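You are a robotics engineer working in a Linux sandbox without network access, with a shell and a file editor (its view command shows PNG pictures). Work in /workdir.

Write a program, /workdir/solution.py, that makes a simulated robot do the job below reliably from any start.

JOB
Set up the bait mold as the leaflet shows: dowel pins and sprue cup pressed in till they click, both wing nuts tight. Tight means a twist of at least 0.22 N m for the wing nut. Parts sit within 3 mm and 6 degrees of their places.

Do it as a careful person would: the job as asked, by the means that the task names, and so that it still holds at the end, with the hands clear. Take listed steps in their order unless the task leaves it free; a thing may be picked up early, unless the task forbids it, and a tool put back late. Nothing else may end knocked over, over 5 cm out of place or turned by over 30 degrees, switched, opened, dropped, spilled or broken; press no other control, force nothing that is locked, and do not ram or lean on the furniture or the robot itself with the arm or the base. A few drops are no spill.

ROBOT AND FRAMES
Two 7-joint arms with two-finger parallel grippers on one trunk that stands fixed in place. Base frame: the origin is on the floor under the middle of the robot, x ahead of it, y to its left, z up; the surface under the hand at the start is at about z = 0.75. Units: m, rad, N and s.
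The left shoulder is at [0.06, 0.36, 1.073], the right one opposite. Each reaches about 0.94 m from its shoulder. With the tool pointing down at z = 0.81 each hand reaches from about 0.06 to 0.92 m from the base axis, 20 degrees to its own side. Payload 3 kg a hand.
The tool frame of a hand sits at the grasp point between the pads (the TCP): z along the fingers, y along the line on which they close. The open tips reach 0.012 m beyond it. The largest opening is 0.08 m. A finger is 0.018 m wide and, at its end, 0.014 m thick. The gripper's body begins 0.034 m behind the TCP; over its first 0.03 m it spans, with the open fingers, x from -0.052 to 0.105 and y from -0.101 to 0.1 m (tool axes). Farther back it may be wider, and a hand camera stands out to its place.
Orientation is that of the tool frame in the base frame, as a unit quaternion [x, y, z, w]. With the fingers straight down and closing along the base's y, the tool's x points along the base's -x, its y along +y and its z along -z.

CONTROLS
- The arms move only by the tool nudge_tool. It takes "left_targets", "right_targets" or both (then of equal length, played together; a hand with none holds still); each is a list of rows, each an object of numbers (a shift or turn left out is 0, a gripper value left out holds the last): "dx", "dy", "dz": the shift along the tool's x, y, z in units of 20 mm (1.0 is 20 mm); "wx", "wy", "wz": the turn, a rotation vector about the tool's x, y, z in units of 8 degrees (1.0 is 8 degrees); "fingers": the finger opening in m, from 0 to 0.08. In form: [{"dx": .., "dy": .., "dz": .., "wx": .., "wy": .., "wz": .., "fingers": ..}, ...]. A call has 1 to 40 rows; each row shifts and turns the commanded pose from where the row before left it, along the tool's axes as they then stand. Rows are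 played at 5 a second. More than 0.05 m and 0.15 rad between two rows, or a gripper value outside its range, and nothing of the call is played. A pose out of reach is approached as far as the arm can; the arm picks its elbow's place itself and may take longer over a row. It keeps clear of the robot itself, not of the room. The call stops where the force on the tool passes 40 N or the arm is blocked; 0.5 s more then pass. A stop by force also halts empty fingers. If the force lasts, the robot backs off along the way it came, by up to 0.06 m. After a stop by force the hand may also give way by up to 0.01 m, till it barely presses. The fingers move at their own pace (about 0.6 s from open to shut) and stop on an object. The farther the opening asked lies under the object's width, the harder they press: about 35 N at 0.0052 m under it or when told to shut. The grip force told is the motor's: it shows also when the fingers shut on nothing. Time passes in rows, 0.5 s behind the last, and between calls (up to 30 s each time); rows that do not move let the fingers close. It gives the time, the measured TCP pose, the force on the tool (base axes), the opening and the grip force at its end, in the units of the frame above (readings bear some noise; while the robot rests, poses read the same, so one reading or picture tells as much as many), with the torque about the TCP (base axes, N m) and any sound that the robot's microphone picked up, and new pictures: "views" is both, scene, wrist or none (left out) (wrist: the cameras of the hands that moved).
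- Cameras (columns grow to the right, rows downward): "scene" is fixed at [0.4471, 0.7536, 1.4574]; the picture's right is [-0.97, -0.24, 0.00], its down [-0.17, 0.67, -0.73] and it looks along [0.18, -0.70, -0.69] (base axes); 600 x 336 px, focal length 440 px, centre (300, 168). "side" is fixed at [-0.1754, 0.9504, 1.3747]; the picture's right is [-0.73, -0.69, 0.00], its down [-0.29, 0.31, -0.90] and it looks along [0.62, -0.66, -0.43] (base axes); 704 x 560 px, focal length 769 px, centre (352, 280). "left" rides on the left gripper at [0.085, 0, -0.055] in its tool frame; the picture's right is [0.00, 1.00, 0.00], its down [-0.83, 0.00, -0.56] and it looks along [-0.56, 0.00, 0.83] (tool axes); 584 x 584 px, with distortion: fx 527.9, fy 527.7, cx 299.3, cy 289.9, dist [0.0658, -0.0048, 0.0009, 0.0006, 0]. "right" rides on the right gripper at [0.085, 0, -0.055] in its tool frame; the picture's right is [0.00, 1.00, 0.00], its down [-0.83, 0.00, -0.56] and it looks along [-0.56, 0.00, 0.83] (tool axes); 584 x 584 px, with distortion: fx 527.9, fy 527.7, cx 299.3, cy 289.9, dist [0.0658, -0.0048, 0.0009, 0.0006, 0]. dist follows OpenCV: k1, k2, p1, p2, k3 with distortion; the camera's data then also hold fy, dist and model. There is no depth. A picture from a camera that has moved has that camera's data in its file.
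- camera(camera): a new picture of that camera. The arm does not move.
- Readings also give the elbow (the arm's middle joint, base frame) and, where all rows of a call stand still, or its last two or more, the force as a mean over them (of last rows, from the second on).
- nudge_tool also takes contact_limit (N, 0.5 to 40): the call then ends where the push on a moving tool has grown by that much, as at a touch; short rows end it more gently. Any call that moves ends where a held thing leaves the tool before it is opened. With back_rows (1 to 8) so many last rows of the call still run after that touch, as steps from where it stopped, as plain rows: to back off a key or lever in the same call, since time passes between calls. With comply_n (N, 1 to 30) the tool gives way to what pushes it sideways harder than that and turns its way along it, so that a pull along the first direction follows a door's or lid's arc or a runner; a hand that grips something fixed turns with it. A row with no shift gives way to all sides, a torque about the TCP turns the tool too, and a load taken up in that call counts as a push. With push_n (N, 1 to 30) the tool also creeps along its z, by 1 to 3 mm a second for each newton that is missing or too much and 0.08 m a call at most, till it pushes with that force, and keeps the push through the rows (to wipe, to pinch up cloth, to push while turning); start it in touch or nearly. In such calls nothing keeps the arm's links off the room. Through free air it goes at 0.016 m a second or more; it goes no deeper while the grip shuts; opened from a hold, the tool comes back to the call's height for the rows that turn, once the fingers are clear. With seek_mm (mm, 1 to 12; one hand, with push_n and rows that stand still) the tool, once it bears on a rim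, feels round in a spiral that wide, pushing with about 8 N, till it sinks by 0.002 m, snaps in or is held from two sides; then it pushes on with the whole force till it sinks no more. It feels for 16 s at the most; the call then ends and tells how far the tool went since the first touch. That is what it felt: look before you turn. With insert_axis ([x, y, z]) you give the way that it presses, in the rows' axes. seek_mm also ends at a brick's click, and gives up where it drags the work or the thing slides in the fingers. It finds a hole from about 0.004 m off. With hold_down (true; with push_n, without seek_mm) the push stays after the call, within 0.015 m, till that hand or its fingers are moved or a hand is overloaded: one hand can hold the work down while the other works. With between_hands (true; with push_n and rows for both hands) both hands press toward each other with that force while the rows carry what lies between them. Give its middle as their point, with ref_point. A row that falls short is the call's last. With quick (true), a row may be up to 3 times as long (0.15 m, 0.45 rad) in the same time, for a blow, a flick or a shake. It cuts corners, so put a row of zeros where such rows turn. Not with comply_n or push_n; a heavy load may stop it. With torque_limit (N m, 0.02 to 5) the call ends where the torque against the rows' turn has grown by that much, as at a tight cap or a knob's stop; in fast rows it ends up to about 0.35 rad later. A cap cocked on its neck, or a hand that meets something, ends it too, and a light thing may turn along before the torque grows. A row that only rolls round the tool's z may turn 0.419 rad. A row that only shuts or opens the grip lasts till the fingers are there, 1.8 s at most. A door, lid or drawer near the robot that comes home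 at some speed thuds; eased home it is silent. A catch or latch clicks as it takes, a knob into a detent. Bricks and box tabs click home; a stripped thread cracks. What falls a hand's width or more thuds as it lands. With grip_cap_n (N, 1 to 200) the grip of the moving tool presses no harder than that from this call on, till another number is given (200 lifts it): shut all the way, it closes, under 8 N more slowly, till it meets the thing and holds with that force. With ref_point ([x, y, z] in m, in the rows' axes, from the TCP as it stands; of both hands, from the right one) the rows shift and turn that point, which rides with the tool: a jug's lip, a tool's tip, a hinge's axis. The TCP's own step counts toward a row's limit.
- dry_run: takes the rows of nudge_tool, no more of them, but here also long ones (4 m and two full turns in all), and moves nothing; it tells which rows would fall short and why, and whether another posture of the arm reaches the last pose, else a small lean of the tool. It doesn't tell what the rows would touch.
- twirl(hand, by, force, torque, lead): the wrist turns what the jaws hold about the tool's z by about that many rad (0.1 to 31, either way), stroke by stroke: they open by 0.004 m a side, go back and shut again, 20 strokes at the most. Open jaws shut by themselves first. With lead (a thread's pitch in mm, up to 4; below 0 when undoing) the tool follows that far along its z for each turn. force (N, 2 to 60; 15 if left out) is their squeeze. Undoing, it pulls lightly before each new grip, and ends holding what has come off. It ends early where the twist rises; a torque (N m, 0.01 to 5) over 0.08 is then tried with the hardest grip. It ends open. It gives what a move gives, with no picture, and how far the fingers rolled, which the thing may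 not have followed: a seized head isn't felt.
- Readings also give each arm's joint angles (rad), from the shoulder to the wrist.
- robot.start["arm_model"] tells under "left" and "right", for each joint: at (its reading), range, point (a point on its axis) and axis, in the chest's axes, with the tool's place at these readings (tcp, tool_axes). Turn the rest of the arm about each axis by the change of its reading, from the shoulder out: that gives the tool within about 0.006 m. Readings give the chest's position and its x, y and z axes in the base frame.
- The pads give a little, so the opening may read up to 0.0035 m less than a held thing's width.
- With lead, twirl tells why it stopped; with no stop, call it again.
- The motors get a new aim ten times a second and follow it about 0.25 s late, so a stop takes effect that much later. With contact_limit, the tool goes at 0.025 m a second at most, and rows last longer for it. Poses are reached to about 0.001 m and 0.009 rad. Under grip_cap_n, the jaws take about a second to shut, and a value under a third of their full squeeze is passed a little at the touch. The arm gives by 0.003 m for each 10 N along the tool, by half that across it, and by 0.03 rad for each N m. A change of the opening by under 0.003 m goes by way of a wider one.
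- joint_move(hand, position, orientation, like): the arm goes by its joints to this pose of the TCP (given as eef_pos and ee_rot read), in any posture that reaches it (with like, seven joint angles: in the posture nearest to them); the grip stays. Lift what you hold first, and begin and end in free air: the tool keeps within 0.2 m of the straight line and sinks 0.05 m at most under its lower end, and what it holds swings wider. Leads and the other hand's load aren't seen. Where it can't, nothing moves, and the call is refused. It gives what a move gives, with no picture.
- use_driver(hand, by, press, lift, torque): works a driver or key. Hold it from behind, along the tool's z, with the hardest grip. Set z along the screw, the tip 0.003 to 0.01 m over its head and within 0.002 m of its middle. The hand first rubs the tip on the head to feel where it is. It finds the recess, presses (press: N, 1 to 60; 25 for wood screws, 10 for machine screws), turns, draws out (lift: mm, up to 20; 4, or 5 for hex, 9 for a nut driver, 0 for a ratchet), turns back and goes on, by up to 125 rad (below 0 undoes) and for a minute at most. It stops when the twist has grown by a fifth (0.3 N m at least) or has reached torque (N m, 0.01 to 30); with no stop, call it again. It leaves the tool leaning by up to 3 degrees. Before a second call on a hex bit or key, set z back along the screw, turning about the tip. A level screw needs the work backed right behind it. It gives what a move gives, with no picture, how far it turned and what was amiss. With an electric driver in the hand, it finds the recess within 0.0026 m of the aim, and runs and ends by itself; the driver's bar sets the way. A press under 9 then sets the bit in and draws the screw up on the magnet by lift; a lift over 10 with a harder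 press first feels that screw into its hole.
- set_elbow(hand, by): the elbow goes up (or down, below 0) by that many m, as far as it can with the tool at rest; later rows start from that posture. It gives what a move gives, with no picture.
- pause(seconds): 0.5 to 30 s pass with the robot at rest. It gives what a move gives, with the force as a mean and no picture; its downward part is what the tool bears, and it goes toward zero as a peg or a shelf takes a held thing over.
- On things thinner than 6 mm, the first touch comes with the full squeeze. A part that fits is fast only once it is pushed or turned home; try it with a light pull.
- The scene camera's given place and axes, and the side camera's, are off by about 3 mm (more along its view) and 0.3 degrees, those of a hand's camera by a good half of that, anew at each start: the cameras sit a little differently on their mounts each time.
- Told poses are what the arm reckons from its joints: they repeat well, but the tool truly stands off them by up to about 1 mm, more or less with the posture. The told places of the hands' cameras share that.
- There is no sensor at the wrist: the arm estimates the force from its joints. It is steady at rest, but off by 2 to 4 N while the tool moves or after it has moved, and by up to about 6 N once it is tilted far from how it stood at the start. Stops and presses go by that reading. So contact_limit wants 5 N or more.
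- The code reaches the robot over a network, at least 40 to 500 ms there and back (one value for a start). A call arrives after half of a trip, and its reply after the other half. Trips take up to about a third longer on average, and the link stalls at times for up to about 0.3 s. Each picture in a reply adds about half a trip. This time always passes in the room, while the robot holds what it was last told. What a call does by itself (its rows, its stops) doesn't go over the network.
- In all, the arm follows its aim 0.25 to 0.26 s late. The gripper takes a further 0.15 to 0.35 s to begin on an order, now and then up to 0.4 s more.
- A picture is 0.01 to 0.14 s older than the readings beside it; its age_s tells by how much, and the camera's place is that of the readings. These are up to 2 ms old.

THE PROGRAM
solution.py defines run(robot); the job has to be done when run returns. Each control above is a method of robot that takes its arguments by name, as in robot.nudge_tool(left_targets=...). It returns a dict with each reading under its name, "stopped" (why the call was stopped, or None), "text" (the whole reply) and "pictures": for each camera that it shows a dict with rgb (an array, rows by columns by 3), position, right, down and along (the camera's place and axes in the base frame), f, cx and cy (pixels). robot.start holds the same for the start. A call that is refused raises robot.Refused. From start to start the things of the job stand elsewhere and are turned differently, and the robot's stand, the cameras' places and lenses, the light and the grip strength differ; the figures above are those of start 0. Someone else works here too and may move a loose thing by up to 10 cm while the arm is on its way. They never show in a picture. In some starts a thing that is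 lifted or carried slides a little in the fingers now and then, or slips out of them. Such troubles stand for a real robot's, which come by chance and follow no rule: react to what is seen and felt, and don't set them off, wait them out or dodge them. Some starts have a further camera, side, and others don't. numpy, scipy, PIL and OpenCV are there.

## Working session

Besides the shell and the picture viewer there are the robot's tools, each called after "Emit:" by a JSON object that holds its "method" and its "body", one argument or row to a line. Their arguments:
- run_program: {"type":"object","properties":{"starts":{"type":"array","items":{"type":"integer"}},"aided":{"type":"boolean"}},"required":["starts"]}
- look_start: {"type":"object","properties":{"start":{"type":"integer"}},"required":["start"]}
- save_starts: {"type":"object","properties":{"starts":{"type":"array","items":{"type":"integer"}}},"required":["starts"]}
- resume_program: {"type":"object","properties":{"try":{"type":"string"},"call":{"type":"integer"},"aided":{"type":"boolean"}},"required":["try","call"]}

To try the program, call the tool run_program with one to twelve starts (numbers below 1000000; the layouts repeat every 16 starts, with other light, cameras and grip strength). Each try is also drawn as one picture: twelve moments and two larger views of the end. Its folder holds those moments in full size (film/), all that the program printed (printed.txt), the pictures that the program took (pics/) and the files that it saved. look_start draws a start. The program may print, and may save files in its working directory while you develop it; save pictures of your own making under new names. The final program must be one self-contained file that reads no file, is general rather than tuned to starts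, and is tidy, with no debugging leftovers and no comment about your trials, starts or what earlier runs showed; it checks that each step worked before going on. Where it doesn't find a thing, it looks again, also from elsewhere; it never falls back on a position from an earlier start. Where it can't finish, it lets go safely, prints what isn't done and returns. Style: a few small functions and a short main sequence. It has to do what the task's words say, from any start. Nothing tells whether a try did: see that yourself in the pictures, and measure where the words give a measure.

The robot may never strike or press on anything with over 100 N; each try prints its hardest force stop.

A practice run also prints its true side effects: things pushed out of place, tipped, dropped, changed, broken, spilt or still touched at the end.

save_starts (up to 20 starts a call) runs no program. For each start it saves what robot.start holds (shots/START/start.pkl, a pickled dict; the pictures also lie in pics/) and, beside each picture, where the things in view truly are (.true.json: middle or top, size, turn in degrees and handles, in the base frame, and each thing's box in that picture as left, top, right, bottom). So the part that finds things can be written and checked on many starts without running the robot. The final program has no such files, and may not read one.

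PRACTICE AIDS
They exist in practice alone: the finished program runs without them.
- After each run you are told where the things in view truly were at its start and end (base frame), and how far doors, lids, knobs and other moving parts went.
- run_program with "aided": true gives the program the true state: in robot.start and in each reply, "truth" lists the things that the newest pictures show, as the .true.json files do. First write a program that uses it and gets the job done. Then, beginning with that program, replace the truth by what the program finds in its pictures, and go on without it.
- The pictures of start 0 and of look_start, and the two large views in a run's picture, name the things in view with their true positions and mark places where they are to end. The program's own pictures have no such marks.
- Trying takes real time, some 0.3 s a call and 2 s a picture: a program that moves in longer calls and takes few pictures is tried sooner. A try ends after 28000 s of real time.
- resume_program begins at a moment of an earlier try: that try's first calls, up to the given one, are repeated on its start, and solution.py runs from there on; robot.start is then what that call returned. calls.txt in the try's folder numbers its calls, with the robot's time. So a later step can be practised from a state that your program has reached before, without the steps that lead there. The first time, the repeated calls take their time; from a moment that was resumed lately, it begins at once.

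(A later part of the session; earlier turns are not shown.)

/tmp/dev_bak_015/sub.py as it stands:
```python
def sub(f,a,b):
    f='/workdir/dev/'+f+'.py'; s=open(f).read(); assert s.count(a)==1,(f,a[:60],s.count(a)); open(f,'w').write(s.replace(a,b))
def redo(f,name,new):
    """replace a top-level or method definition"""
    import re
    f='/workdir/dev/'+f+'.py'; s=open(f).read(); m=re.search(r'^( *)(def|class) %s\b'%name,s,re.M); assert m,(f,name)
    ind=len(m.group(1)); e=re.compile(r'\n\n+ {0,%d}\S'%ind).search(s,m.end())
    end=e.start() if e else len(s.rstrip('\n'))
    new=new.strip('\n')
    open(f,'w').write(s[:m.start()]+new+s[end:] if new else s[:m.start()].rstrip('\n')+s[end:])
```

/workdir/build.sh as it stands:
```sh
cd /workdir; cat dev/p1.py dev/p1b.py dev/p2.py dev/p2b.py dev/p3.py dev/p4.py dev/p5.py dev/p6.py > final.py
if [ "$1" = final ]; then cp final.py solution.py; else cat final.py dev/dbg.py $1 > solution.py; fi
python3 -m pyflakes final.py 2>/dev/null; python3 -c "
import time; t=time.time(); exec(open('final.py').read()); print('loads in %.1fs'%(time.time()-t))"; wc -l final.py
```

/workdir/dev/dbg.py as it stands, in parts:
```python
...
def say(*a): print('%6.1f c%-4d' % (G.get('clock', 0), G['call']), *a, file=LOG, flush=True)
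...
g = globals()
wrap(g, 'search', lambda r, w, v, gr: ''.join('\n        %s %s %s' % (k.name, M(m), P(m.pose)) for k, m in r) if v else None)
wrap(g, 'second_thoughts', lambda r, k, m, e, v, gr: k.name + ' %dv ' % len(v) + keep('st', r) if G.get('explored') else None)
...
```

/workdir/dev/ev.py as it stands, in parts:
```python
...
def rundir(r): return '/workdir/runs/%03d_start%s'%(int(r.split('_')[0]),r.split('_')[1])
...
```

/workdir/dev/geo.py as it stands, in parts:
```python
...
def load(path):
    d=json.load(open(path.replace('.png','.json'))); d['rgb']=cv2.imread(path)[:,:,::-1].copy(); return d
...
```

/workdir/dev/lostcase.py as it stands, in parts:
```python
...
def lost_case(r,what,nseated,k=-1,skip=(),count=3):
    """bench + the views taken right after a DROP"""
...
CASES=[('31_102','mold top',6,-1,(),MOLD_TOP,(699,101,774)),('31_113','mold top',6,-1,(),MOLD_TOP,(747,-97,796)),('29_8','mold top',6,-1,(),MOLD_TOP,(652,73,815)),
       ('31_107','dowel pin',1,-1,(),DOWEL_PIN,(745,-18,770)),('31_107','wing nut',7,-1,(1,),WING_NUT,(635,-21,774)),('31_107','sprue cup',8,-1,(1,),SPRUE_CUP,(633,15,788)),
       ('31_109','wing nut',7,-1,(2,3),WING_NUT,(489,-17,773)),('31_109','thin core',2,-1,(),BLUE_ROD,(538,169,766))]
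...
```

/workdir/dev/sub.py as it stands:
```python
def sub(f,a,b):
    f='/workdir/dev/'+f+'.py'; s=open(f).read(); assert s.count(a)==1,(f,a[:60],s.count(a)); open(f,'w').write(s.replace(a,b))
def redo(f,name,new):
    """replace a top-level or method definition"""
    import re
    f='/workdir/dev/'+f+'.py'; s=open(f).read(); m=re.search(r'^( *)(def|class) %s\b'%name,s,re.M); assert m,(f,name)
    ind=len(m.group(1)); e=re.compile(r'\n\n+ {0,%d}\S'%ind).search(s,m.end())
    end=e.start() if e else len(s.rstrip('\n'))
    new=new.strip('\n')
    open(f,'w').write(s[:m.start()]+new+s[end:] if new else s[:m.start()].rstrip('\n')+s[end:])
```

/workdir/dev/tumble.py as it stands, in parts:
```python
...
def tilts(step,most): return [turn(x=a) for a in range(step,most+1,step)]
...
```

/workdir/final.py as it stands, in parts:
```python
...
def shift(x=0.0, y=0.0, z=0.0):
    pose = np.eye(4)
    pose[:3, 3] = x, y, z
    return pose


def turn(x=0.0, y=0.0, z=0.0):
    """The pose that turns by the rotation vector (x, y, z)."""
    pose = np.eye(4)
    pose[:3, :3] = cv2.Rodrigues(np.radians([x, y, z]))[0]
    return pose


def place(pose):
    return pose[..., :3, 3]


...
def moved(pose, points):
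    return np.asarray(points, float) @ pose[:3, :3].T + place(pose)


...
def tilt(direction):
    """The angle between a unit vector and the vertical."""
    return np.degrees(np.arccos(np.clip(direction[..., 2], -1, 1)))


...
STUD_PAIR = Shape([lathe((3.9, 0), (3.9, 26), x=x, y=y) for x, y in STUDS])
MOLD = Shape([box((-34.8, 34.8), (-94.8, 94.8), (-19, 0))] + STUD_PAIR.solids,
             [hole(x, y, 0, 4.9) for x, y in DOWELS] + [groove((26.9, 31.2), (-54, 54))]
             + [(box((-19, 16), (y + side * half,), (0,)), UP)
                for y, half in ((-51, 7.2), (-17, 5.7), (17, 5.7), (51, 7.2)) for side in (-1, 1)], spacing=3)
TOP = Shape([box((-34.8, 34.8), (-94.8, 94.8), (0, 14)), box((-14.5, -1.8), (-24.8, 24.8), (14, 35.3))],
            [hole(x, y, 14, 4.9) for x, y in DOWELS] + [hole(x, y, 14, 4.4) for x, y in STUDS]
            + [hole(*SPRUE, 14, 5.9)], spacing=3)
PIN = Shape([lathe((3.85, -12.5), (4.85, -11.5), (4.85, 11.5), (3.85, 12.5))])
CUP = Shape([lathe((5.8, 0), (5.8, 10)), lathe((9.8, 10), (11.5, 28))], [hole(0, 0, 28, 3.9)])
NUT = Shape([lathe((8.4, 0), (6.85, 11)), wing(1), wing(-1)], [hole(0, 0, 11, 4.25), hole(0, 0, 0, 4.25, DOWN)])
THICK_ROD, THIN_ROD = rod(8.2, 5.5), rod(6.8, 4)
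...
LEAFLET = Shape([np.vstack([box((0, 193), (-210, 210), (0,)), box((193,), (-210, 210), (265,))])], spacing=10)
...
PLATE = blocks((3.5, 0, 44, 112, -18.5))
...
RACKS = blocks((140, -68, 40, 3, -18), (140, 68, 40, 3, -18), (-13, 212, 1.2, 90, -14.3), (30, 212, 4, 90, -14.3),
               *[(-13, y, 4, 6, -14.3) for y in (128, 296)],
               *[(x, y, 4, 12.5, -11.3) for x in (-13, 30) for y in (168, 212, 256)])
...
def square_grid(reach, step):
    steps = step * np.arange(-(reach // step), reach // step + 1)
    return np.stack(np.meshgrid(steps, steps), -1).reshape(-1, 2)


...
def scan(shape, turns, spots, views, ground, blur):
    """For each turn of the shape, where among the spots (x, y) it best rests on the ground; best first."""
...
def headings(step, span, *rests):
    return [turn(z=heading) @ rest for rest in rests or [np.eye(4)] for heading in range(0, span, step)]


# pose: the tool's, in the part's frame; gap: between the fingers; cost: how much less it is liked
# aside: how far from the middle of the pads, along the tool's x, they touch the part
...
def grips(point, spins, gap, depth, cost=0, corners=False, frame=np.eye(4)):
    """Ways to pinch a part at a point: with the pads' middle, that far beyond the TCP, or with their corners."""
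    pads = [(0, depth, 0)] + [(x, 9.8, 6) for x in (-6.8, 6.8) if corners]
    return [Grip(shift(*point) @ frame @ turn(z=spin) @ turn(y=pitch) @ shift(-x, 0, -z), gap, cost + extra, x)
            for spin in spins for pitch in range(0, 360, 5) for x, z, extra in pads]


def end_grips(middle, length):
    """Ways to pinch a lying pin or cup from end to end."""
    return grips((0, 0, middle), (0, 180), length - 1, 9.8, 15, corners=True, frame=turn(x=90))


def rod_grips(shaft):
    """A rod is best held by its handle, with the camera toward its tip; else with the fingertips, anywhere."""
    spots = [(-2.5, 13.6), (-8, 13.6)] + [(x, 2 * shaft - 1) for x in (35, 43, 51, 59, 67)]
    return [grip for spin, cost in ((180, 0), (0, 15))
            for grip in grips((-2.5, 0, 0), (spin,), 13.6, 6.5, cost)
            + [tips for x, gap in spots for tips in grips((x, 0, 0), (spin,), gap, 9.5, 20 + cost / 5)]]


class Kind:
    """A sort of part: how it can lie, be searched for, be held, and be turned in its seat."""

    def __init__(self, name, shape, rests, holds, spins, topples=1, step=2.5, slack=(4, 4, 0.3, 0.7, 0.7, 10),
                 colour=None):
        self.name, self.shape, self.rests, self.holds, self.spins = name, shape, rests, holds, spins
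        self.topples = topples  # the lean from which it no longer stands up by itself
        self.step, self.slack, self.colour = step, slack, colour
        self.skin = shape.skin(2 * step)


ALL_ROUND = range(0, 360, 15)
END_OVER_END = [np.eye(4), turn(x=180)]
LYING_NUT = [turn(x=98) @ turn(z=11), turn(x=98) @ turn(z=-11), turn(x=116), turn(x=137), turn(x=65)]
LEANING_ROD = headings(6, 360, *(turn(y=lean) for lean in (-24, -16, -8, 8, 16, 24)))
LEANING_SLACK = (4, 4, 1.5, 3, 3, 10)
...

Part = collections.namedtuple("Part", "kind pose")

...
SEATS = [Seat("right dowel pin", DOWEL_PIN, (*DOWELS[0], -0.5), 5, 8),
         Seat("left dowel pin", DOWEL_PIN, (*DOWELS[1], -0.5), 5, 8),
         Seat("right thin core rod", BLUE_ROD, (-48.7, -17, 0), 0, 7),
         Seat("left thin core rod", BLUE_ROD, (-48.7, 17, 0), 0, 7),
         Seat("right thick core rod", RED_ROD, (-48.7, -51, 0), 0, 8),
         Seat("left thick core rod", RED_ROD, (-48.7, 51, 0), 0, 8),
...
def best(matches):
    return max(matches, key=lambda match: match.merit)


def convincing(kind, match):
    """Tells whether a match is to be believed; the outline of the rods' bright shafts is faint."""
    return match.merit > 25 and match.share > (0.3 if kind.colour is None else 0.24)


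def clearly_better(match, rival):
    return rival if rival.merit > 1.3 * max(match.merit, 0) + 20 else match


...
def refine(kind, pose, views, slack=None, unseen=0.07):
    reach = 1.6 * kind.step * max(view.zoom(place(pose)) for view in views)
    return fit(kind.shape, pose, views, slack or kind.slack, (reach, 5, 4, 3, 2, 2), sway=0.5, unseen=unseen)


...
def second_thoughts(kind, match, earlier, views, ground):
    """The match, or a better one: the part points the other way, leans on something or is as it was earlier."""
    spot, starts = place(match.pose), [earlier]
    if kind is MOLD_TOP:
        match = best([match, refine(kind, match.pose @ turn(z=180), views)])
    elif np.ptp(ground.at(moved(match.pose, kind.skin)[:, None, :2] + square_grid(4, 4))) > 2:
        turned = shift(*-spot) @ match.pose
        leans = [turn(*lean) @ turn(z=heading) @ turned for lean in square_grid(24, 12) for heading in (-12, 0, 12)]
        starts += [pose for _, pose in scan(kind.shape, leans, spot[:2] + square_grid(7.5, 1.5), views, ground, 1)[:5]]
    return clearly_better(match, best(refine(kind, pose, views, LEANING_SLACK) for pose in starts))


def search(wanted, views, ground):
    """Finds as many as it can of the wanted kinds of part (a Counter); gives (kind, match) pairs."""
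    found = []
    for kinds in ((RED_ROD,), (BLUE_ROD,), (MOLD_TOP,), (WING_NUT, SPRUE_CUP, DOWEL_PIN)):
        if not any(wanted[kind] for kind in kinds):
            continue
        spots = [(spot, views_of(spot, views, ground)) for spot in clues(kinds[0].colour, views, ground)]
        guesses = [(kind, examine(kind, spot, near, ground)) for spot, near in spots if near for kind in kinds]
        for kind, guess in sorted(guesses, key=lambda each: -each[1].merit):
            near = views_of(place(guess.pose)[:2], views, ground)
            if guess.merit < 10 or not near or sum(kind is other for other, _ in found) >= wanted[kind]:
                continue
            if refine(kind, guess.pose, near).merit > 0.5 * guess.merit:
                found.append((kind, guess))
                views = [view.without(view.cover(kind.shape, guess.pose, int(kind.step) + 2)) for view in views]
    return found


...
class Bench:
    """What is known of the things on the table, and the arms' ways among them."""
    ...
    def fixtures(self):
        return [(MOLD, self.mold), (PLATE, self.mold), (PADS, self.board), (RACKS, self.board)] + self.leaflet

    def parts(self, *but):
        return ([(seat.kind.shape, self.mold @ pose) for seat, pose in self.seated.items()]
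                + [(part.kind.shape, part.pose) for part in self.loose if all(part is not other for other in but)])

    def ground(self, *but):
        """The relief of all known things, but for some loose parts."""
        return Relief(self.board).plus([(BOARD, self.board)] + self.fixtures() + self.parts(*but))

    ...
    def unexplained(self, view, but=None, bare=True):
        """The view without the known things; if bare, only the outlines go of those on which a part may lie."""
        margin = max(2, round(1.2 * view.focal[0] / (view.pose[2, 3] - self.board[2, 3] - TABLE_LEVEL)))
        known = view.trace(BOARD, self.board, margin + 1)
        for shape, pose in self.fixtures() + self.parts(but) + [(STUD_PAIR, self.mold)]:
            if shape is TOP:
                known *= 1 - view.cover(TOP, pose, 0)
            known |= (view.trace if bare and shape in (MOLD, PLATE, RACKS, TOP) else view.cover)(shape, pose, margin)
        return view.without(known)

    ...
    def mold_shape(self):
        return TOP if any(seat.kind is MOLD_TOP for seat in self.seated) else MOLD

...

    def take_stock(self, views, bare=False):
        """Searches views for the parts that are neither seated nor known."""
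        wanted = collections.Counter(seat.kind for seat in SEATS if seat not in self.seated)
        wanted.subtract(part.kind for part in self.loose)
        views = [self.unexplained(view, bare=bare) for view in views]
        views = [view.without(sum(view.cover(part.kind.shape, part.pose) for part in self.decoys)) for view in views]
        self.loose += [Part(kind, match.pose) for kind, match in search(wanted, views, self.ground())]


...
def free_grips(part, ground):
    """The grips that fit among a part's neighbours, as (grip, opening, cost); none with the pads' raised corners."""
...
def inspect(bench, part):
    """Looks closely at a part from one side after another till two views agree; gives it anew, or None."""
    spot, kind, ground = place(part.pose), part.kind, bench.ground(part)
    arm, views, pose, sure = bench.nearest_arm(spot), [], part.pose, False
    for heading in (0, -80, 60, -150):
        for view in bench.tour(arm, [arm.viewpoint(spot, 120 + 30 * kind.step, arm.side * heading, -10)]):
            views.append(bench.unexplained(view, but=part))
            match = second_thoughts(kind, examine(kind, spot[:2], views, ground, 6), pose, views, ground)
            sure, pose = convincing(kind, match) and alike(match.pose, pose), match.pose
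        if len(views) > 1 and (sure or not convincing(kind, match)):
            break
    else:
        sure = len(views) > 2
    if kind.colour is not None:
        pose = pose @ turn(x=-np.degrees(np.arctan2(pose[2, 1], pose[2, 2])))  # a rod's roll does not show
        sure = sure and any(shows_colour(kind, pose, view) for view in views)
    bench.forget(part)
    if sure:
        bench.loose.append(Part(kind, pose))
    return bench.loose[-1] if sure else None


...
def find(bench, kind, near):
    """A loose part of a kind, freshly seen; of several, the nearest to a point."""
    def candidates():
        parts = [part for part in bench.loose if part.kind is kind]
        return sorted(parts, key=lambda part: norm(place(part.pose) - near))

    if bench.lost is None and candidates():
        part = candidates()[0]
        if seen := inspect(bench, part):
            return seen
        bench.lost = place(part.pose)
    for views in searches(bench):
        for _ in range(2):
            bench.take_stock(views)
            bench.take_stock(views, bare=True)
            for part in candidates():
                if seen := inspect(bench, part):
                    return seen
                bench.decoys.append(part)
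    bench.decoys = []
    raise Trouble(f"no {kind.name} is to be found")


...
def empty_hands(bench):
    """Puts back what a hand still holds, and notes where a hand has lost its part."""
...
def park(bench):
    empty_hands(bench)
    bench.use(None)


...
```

View /workdir/v/a.png

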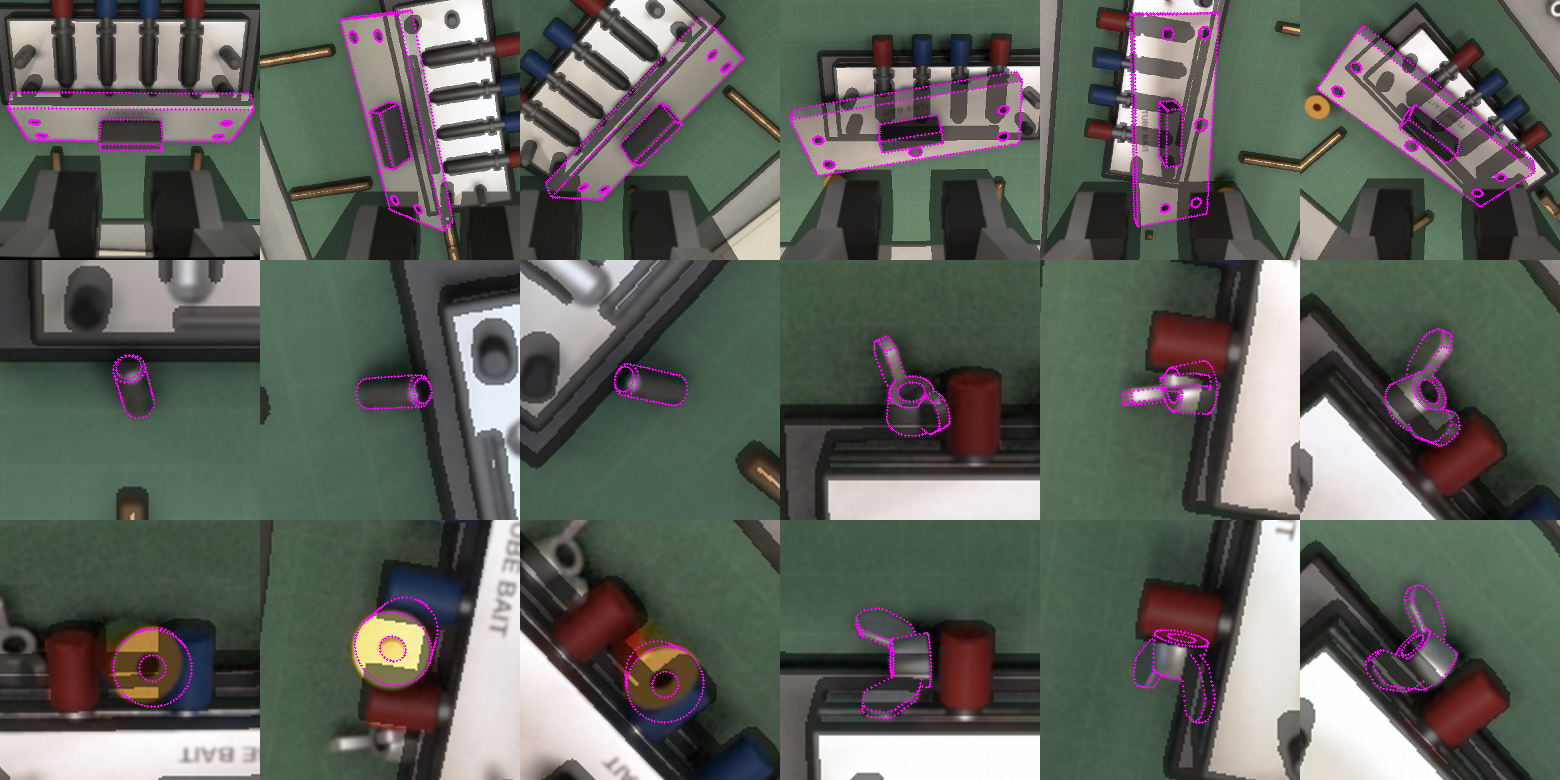

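```bash
cd /workdir; cp -r dev dev_bak_031; python3 - <<'E'
exec(open('dev/sub.py').read())
sub('p2b','''    """A sort of part: how it can lie, be searched for, be held, and be turned in its seat."""

    def __init__(self, name, shape, rests, holds, spins, topples=1, step=2.5, slack=(4, 4, 0.3, 0.7, 0.7, 10),
                 colour=None):
        self.name, self.shape, self.rests, self.holds, self.spins = name, shape, rests, holds, spins
''','''    """A sort of part: how it can lie flat or lean on something, be held, and be turned in its seat."""

    def __init__(self, name, shape, rests, leans, holds, spins, topples=1, step=2.5, slack=(4, 4, 0.3, 0.7, 0.7, 10),
                 colour=None):
        self.name, self.shape, self.rests, self.leans, self.holds, self.spins = name, shape, rests, leans, holds, spins
''')
s=open('dev/p2b.py').read(); a=s.index('LEANING_ROD = '); b=s.index('Part = collections')
s=s[:a]+'''LEANING_NUT = headings(24, 360, *(lean @ roll for lean in tilts(24, 168) for roll in headings(30, 180)))
LEANING_ROD = headings(6, 360, *(turn(y=y) for y in (-24, -16, -8, 8, 16, 24)))
LEANING_TOP = headings(6, 360, *(turn(x, y) for x in (-8, 0, 8) for y in (-48, -32, -16, 16, 32, 48)))
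DOWEL_PIN = Kind("dowel pin", PIN, [np.eye(4)] + headings(15, 180, turn(x=90)), headings(20, 360, *tilts(18, 72)),
                 [grip for z in (8, -8) for grip in grips((0, 0, z), ALL_ROUND, 8.5, 7.5, corners=True)]
                 + end_grips(0, 25),
                 headings(15, 360, *END_OVER_END), topples=13)
WING_NUT = Kind("wing nut", NUT, headings(15, 180) + headings(20, 360, *LYING_NUT), LEANING_NUT,
                [grip for off in (0, -11, 11)
                 for grip in grips((0, 0, 7), (2.5 * off, 180 + 2.5 * off), 14.3, 8, abs(off) / 3)
                 + grips((0, 0, 12), (90 + off, 270 + off), 38, 4.5, 2 + abs(off) / 3, corners=True)]
                + grips((0, 0, 14.5), (90, 270), 38, 9, 3),
                headings(15, 360), topples=36)
SPRUE_CUP = Kind("sprue cup", CUP, END_OVER_END + headings(20, 360, turn(x=85)), headings(24, 360, *tilts(18, 162)),
                 grips((0, 0, 22), ALL_ROUND, 21.7, 5, corners=True) + end_grips(14, 28), headings(15, 360), topples=15)
RED_ROD = Kind("thick core rod", THICK_ROD, headings(5, 360), LEANING_ROD, rod_grips(5.5), [np.eye(4)], colour=0)
BLUE_ROD = Kind("thin core rod", THIN_ROD, headings(5, 360), LEANING_ROD, rod_grips(4), [np.eye(4)], colour=2)
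MOLD_TOP = Kind("mold top", TOP, headings(6, 360), LEANING_TOP,
                grips((-8, 0, 26), (90, 270), 13.9, 3) + grips((-8, 0, 26), (0, 180), 51.8, 3, 6), [np.eye(4)],
                step=6, slack=(6, 6, 3, 4, 4, 5))

'''+s[b:]
open('dev/p2b.py','w').write(s)
sub('p2b','''# pose: the tool's, in the part's frame;''','''def tilts(step, most):
    return [turn(x=lean) for lean in range(step, most + 1, step)]


# pose: the tool's, in the part's frame;''')
sub('p2b','LEANING_SLACK) for pose in starts','(4, 4, 1.5, 3, 3, 10)) for pose in starts')
redo('p2b','examine','''
def examine(kind, spot, views, ground, thorough):
    """The best match of a kind of part that rests near a spot. If thorough, it may also lean on something there."""
    def best_of(turns, slack):
        found = scan(kind.shape, turns, spot + square_grid(7 * kind.step, kind.step), views, ground, 0.4 * kind.step)
        return best(refine(kind, pose, views, slack) for _, pose in found[:6 if thorough else 3])

    match = best_of(kind.rests, kind.slack)
    uneven = np.ptp(ground.at(spot + square_grid(10 * kind.step, 2))) > 2
    if thorough and uneven and not (convincing(kind, match) and match.share > 0.55):
        match = clearly_better(match, best_of(kind.leans, (4, 4, 3, 6, 6, 10)))
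    return match
''')
sub('p2b','''def search(wanted, views, ground):''','''def search(wanted, views, ground, thorough):''')
sub('p2b','''        if not any(wanted[kind] for kind in kinds):
            continue''','''        if not (kinds := [kind for kind in kinds if wanted[kind]]):
            continue''')
sub('p2b','''        guesses = [(kind, examine(kind, spot, near, ground)) for spot, near in spots if near for kind in kinds]''',
'''        guesses = [(kind, examine(kind, spot, near, ground, thorough))
                   for spot, near in spots if near for kind in kinds]''')
sub('p4','''    def take_stock(self, views, bare=False):
        """Searches views for the parts that are neither seated nor known."""''','''    def take_stock(self, views, thorough=False):
        """Searches views for the parts that are neither seated nor known; if thorough, also on other things."""''')
sub('p4','self.unexplained(view, bare=bare)','self.unexplained(view, bare=thorough)')
sub('p4','search(wanted, views, self.ground())','search(wanted, views, self.ground(), thorough)')
sub('p4','''        for shape, pose in self.fixtures() + self.parts(but) + [(STUD_PAIR, self.mold)]:''','''        carriers = (MOLD, PLATE, RACKS, TOP) + (THICK_ROD, THIN_ROD) * (self.mold_shape() is TOP)
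        for shape, pose in self.fixtures() + self.parts(but) + [(STUD_PAIR, self.mold)]:''')
sub('p4','bare and shape in (MOLD, PLATE, RACKS, TOP) else','bare and shape in carriers else')
sub('p6','bench.take_stock(views, bare=True)','bench.take_stock(views, thorough=True)')
sub('p6','examine(kind, spot[:2], views, ground, 6)','examine(kind, spot[:2], views, ground, True)')
s=open('dev/dbg.py').read(); s=s.replace("lambda r, w, v, gr: ''","lambda r, w, v, gr, th: ''"); open('dev/dbg.py','w').write(s)
E
bash build.sh; awk 'length>120' final.py
cat > dev/tumble2.py <<'E'
exec(open('/workdir/dev/lostcase.py').read().split("if sys.argv[0].endswith")[0])
CASES+=[('29_114','thick core',4,0,(),RED_ROD,(568,19,771)),('29_25','thick core',5,0,(),RED_ROD,(576,114,776))]
for r,what,ns,k,skip,kind,at in CASES:
    b,vs=lost_case(r,what,ns,k,skip); t=time.time()
    wanted=collections.Counter({kind:1})
    for th in (False,True):
        F=search(wanted,[b.unexplained(v,bare=th) for v in vs],b.ground(),th)
        print(r,what,th,[('m%.0f/%.2f'%m[1:],moved(m.pose,(kind.shape.corners.min(0)+kind.shape.corners.max(0))/2)-at,round(tilt(m.pose[:3,2])),len(list(free_grips(Part(kind,m.pose),b.ground())))) for _,m in F],'%.0fs'%(time.time()-t))
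E
python3 dev/tumble2.py
```

```text
loads in 1.1s
1629 final.py
31_102 mold top False [('m594/0.40', array([-4.17, -1.37, 12.97]), 3, 71)] 6s
31_102 mold top True [('m1506/0.65', array([-10.23,  -1.32,  17.55]), 29, 37)] 84s
31_113 mold top False [('m41/0.43', array([-18.57,   0.51,  -0.78]), 0, 68)] 5s
31_113 mold top True [('m1480/0.75', array([ 0.25,  0.18, -0.29]), 38, 36)] 109s
29_8 mold top False [] 6s
29_8 mold top True [('m1673/0.76', array([ 5.37,  0.94, -2.25]), 16, 79)] 90s
31_107 dowel pin False [('m22/0.73', array([210.97, 123.61, -16.62]), 90, 126)] 2s
31_107 dowel pin True [('m54/0.41', array([-0.55,  1.17, -1.28]), 53, 74)] 10s
31_107 wing nut False [] 5s
31_107 wing nut True [('m130/0.46', array([ 1.1 ,  0.26, -0.87]), 63, 0)] 31s
31_107 sprue cup False [] 2s
31_107 sprue cup True [] 13s
31_109 wing nut False [('m33/0.59', array([ -65.1 , -162.45,   -9.54]), 0, 175)] 5s
31_109 wing nut True [('m33/0.59', array([ -65.1 , -162.45,   -9.54]), 0, 175)] 41s
31_109 thin core False [('m77/0.44', array([-0.71, -2.56,  5.18]), 1, 0)] 1s
31_109 thin core True [('m102/0.51', array([-0.38, -1.8 ,  3.98]), 1, 0)] 4s
29_114 thick core False [] 1s
29_114 thick core True [('m329/0.58', array([23.09, -5.8 , 13.69]), 25, 132)] 3s
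29_25 thick core False [] 1s
29_25 thick core True [('m179/0.55', array([-1.49, -0.32, -0.28]), 17, 1)] 3s
```

```bash
cd /workdir; python3 - <<'E'
exec(open('dev/sub.py').read())
sub('p4','''        carriers = (MOLD, PLATE, RACKS, TOP) + (THICK_ROD, THIN_ROD) * (self.mold_shape() is TOP)
''','')
sub('p4','bare and shape in carriers else','bare and shape in (MOLD, PLATE, RACKS, TOP) else')
E
ls dev/x_*; tail -30 runs/028_start110/solution.py; grep -n -A3 "DROP" runs/031_start107/log.txt | grep -E "DROP|=====" ; grep -E "calibrate|explore" runs/031_start107/log.txt runs/031_start113/log.txt | cut -c1-220; grep -E -B2 "passed its limit" runs/031_start109/log.txt | cut -c1-200
```

```text
dev/x_drop.py
dev/x_drop2.py
dev/x_nut.py
dev/x_nut2.py
import numpy as np
from scipy.spatial.transform import Rotation
np.set_printoptions(suppress=True, precision=3, linewidth=200)
def show(tag, r):
    print(tag, r['clock'], np.array(r['right_eef_pos']), np.array(r['right_ee_rot']), 'q', np.array(r['right_joint angles']).round(2), r.get('stopped'), [k for k in r if 'reach' in k or 'short' in k], [l[:260] for l in r['text'].split('\n') if 'reach' in l or 'command' in l])
def base(r, v): return dict(zip(('dx', 'dy', 'dz'), map(float, Rotation.from_quat(r['right_ee_rot']).inv().apply(v) / 20)))
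def run(robot):
    r = robot.start; show('now', r)
    r = robot.nudge_tool(right_targets=[{}] * 2); show('still', r)
    for i in range(5):
        r = robot.nudge_tool(right_targets=[base(r, [0, 0, 30])] * 2); show('up', r)
    r = robot.nudge_tool(right_targets=[{}] * 2); show('still', r)
    for i in range(3):
        r = robot.nudge_tool(right_targets=[base(r, [-25, -25, 10])] * 4); show('back', r)
25: 142.8 c35   DROP dowel pin [710.4 -31.3 833.4] t0 y30
27- 149.0 c39   ===== right dowel pin
74: 382.8 c132  DROP dowel pin [724.7 -14.9 818.4] t0 y-8
76- 388.7 c136  ===== left dowel pin
209:1000.9 c257  DROP thin core rod [659.2 326.9 820.1] t1 y-0
211-1006.7 c261  ===== left thin core rod
276:1244.0 c353  DROP mold top [786.1 163.3 825.8] t6 y114
278-1251.5 c358  ===== mold top
305:1386.3 c401  DROP wing nut [652.9 -14.7 824.4] t0 y120
307-1392.3 c405  ===== right wing nut
409:2222.3 c585  DROP sprue cup [635.2   9.6 829.3] t0 y37
411-2228.4 c589  ===== sprue cup
runs/031_start107/log.txt:  37.5 c10   calibrate right e1 m9861/0.76 [687.7  50.3 784.6] t0 y0 d[ 0.1  2.5  1.1  0.1 -0.   0.1] vs t mold [-3.3  0.3  2.1] t0 mount [ 1.   1.3 -0.6  0.2  0.3  0. ] 
runs/031_start107/log.txt:  76.0 c19   calibrate left e3 m9683/0.75 [687.8  49.  784.9] t0 y-0 d[ 1.4  2.6  0.1 -0.  -0.  -0.1] vs t mold [-3.2 -1.   2.4] t0 mount [ 2.2  0.3  0.9 -0.2  0.   0.1] 
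runs/031_start107/log.txt:  76.0 c19   explore board [688.   49.6 784.6] t0 y-0 leaflet [958.7   9.8 748.2] t0 y9 (63s)
runs/031_start113/log.txt:  39.7 c10   calibrate right e1 m10038/0.76 [687.8 -99.8 786.5] t0 y0 d[ 0.8  1.5 -4.8  0.  -0.2  0.1] vs t mold [-3.2  0.2  4. ] t0 mount [ 1.4 -0.4  5.   0.2  0.  -0. ] 
runs/031_start113/log.txt:  80.0 c19   calibrate left e3 m9459/0.75 [688.1 -98.7 785.5] t0 y-0 d[ 2.2  1.1 -2.1  0.  -0.1  0.2] vs t mold [-2.9  1.3  3. ] t0 mount [ 0.4  0.7  3.  -0.1  0.1 -0.1] 
runs/031_start113/log.txt:  80.0 c19   explore board [688.  -98.9 786.5] t0 y0 leaflet [931.1 -67.5 749.3] t0 y-3 (58s)
 492.6 c176  plan_to_drag thin core rod [508.5 169.6 769. ] t4 y0 tool [533.9 169.9 787.9] t180 y120 way [25.  0.  0.] (4s)
 513.7 c185      l {'contact_limit': 6} z787.0 F [-1.4, 0.0, -0.4] Tz 0.08 gap 0.0  stopped in row 16 (left hand): the force on the tool changed by as muc
 514.9 c186      l {'push_n': 6} z787.4 F [-1.9, -1.4, -2.7] Tz -0.02 gap 0.0016  stopped in row 3 (left hand): the force on the tool passed its limit a
--
1457.0 c456  plan_to_drag thin core rod [509.3 170.5 767. ] t1 y-4 tool [534.6 171.9 786.2] t180 y90 way [-21.7 -12.5   0. ] (4s)
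1473.2 c463      l {'contact_limit': 6} z787.2 F [-1.9, -0.7, -1.3] Tz -0.07 gap 0.0  stopped in row 15 (left hand): the force on the tool changed by as muc
1475.1 c464      l {'push_n': 6} z787.0 F [-2.4, -0.9, -1.4] Tz -0.11 gap 0.0  stopped in row 8 (left hand): the force on the tool passed its limit a
```

```bash
cd /workdir; python3 - <<'E'
exec(open('/workdir/dev/ev.py').read().split("if __name__")[0])
import re
out={}
for r,clock,ns,skip,board,leaf in (('31_113',1436.2,6,(),(688,-98.9,786.5,0),(931.1,-67.5,749.3,-3)),('31_107',388.7,1,(),(688,49.6,784.6,0),(958.7,9.8,748.2,9)),('31_107',1392.3,7,(1,),(688,49.6,784.6,0),(958.7,9.8,748.2,9))):
    E=pickle.load(open(rundir(r)+'/ev.pkl','rb')); arms={}
    for e in E[4:]:
        for n,name,mount,clear,sag in e['views']: arms[name]=(mount.tolist(),float(sag))
    out[clock]=(ns,skip,board,leaf,arms)
open('/workdir/dev/x_resume.py','w').write('''
# ======== resume test
CASES = %r
def _run(robot):
    clock = min(CASES, key=lambda c: abs(c - robot.start['clock'])); ns, skip, board, leaf, arms = CASES[clock]
    st = dict(robot.start); st['pictures'] = dict(st.get('pictures', {}))
    for n in ('left', 'right', 'scene'): st['pictures'].update(robot.camera(camera=n)['pictures'])
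    if 'arm_model' not in st: st['arm_model'] = MODEL
    robot.start = st
    bench = Bench(robot); G['explored'] = 1
    bench.board = shift(*board[:3]); bench.mold = bench.board.copy(); bench.leaflet = [(LEAFLET, shift(*leaf[:3]) @ turn(z=leaf[3]))]
    for arm in bench.arms:
        arm.mount, arm.sag = np.array(arms[arm.name][0]), arms[arm.name][1]; arm.aim = arm.pose
        if norm(place(arm.aim) - place(arm.home)) > 50: bench.lost = place(arm.pose); bench.working = arm
    bench.seated = {s: shift(*s.spot) for j, s in enumerate(SEATS[:ns]) if j not in skip}
    seat = SEATS[ns]
    for n in range(4):
        try:
            empty_hands(bench)
            (bring if seat.kind is WING_NUT else install)(bench, seat, 2 * n); print('done', seat.name); break
        except Trouble as e: print(e); say('TROUBLE', e)
    park(bench)
MODEL = %r
''' % (out, {n:{'point':np.array(pickle.load(open(sorted(glob.glob('/workdir/shots/*/start.pkl'))[0],'rb'))['arm_model'][n]['point']).tolist()} for n in ('left','right')}))
E
bash build.sh dev/x_resume.py
```

```text
loads in 1.1s
1628 final.py
```

Emit:
{"method": "resume_program", "body": {
  "try": "031_start107",
  "call": 136,
  "aided": true
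}}

```text
start 107: the program ran to its end; ended at 389 s after 1 calls; force stops 0; side effects: none; picture: runs/032_start107/film.png
truly, at the start (base frame, m): thick core rod middle [0.688, 0.284, 0.777], turned -90.0 degrees; thin core rod middle [0.688, 0.328, 0.776], turned -90.0 degrees; thin core rod middle [0.688, 0.196, 0.776], turned -90.0 degrees; thick core rod middle [0.688, 0.24, 0.777], turned -90.0 degrees; mold top middle [0.838, 0.208, 0.782], turned 80.0 degrees; dowel pin middle [0.887, -0.039, 0.762], turned -137.0 degrees; dowel pin middle [0.565, -0.111, 0.762], turned 125.0 degrees; wing nut middle [0.711, -0.281, 0.761], turned 8.0 degrees; wing nut middle [0.594, 0.027, 0.771], turned 154.0 degrees; sprue cup middle [0.542, -0.057, 0.764], turned 57.0 degrees; bait mold middle [0.691, 0.05, 0.786], turned -90.0 degrees; mold work board middle [0.733, 0.05, 0.762], turned -90.0 degrees
truly, at the end (base frame, m): thick core rod middle [0.688, 0.284, 0.777], turned -90.0 degrees; thin core rod middle [0.688, 0.328, 0.776], turned -90.0 degrees; thin core rod middle [0.688, 0.196, 0.776], turned -90.0 degrees; thick core rod middle [0.688, 0.24, 0.777], turned -90.0 degrees; mold top middle [0.838, 0.208, 0.782], turned 80.0 degrees; dowel pin middle [0.744, -0.017, 0.77], turned 33.0 degrees; dowel pin middle [0.711, -0.03, 0.785], turned -133.0 degrees; wing nut middle [0.711, -0.281, 0.761], turned 8.0 degrees; wing nut middle [0.594, 0.027, 0.771], turned 154.0 degrees; sprue cup middle [0.542, -0.057, 0.764], turned 57.0 degrees; bait mold middle [0.691, 0.05, 0.786], turned -90.0 degrees; mold work board middle [0.733, 0.05, 0.762], turned -90.0 degrees; leaflet middle [1.051, 0.025, 0.883], turned -81.0 degrees
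Traceback (most recent call last):
  File "solution.py", line 1708, in run
    try: _run(Spy(robot))
         ~~~~^^^^^^^^^^^^
  File "solution.py", line 1717, in _run
    for n in ('left', 'right', 'scene'): st['pictures'].update(robot.camera(camera=n)['pictures'])
                                                               ~~~~~~~~~~~~^^^^^^^^^^
  File "solution.py", line 1653, in f
    say('   ', h[0], o, 'z%.1f' % (1000 * r[h + '_eef_pos'][2]), 'F', r[h + '_force'], 'Tz', r[h + '_torque'][2], 'gap', r[h + '_finger_gap'], r.get('heard', ''), str(r.get('stopped') or '')[:70 if o else 200])
                                          ~^^^^^^^^^^^^^^^^
KeyError: 'right_eef_pos'

clock 0 calls 1 pics 1 MB 95
```

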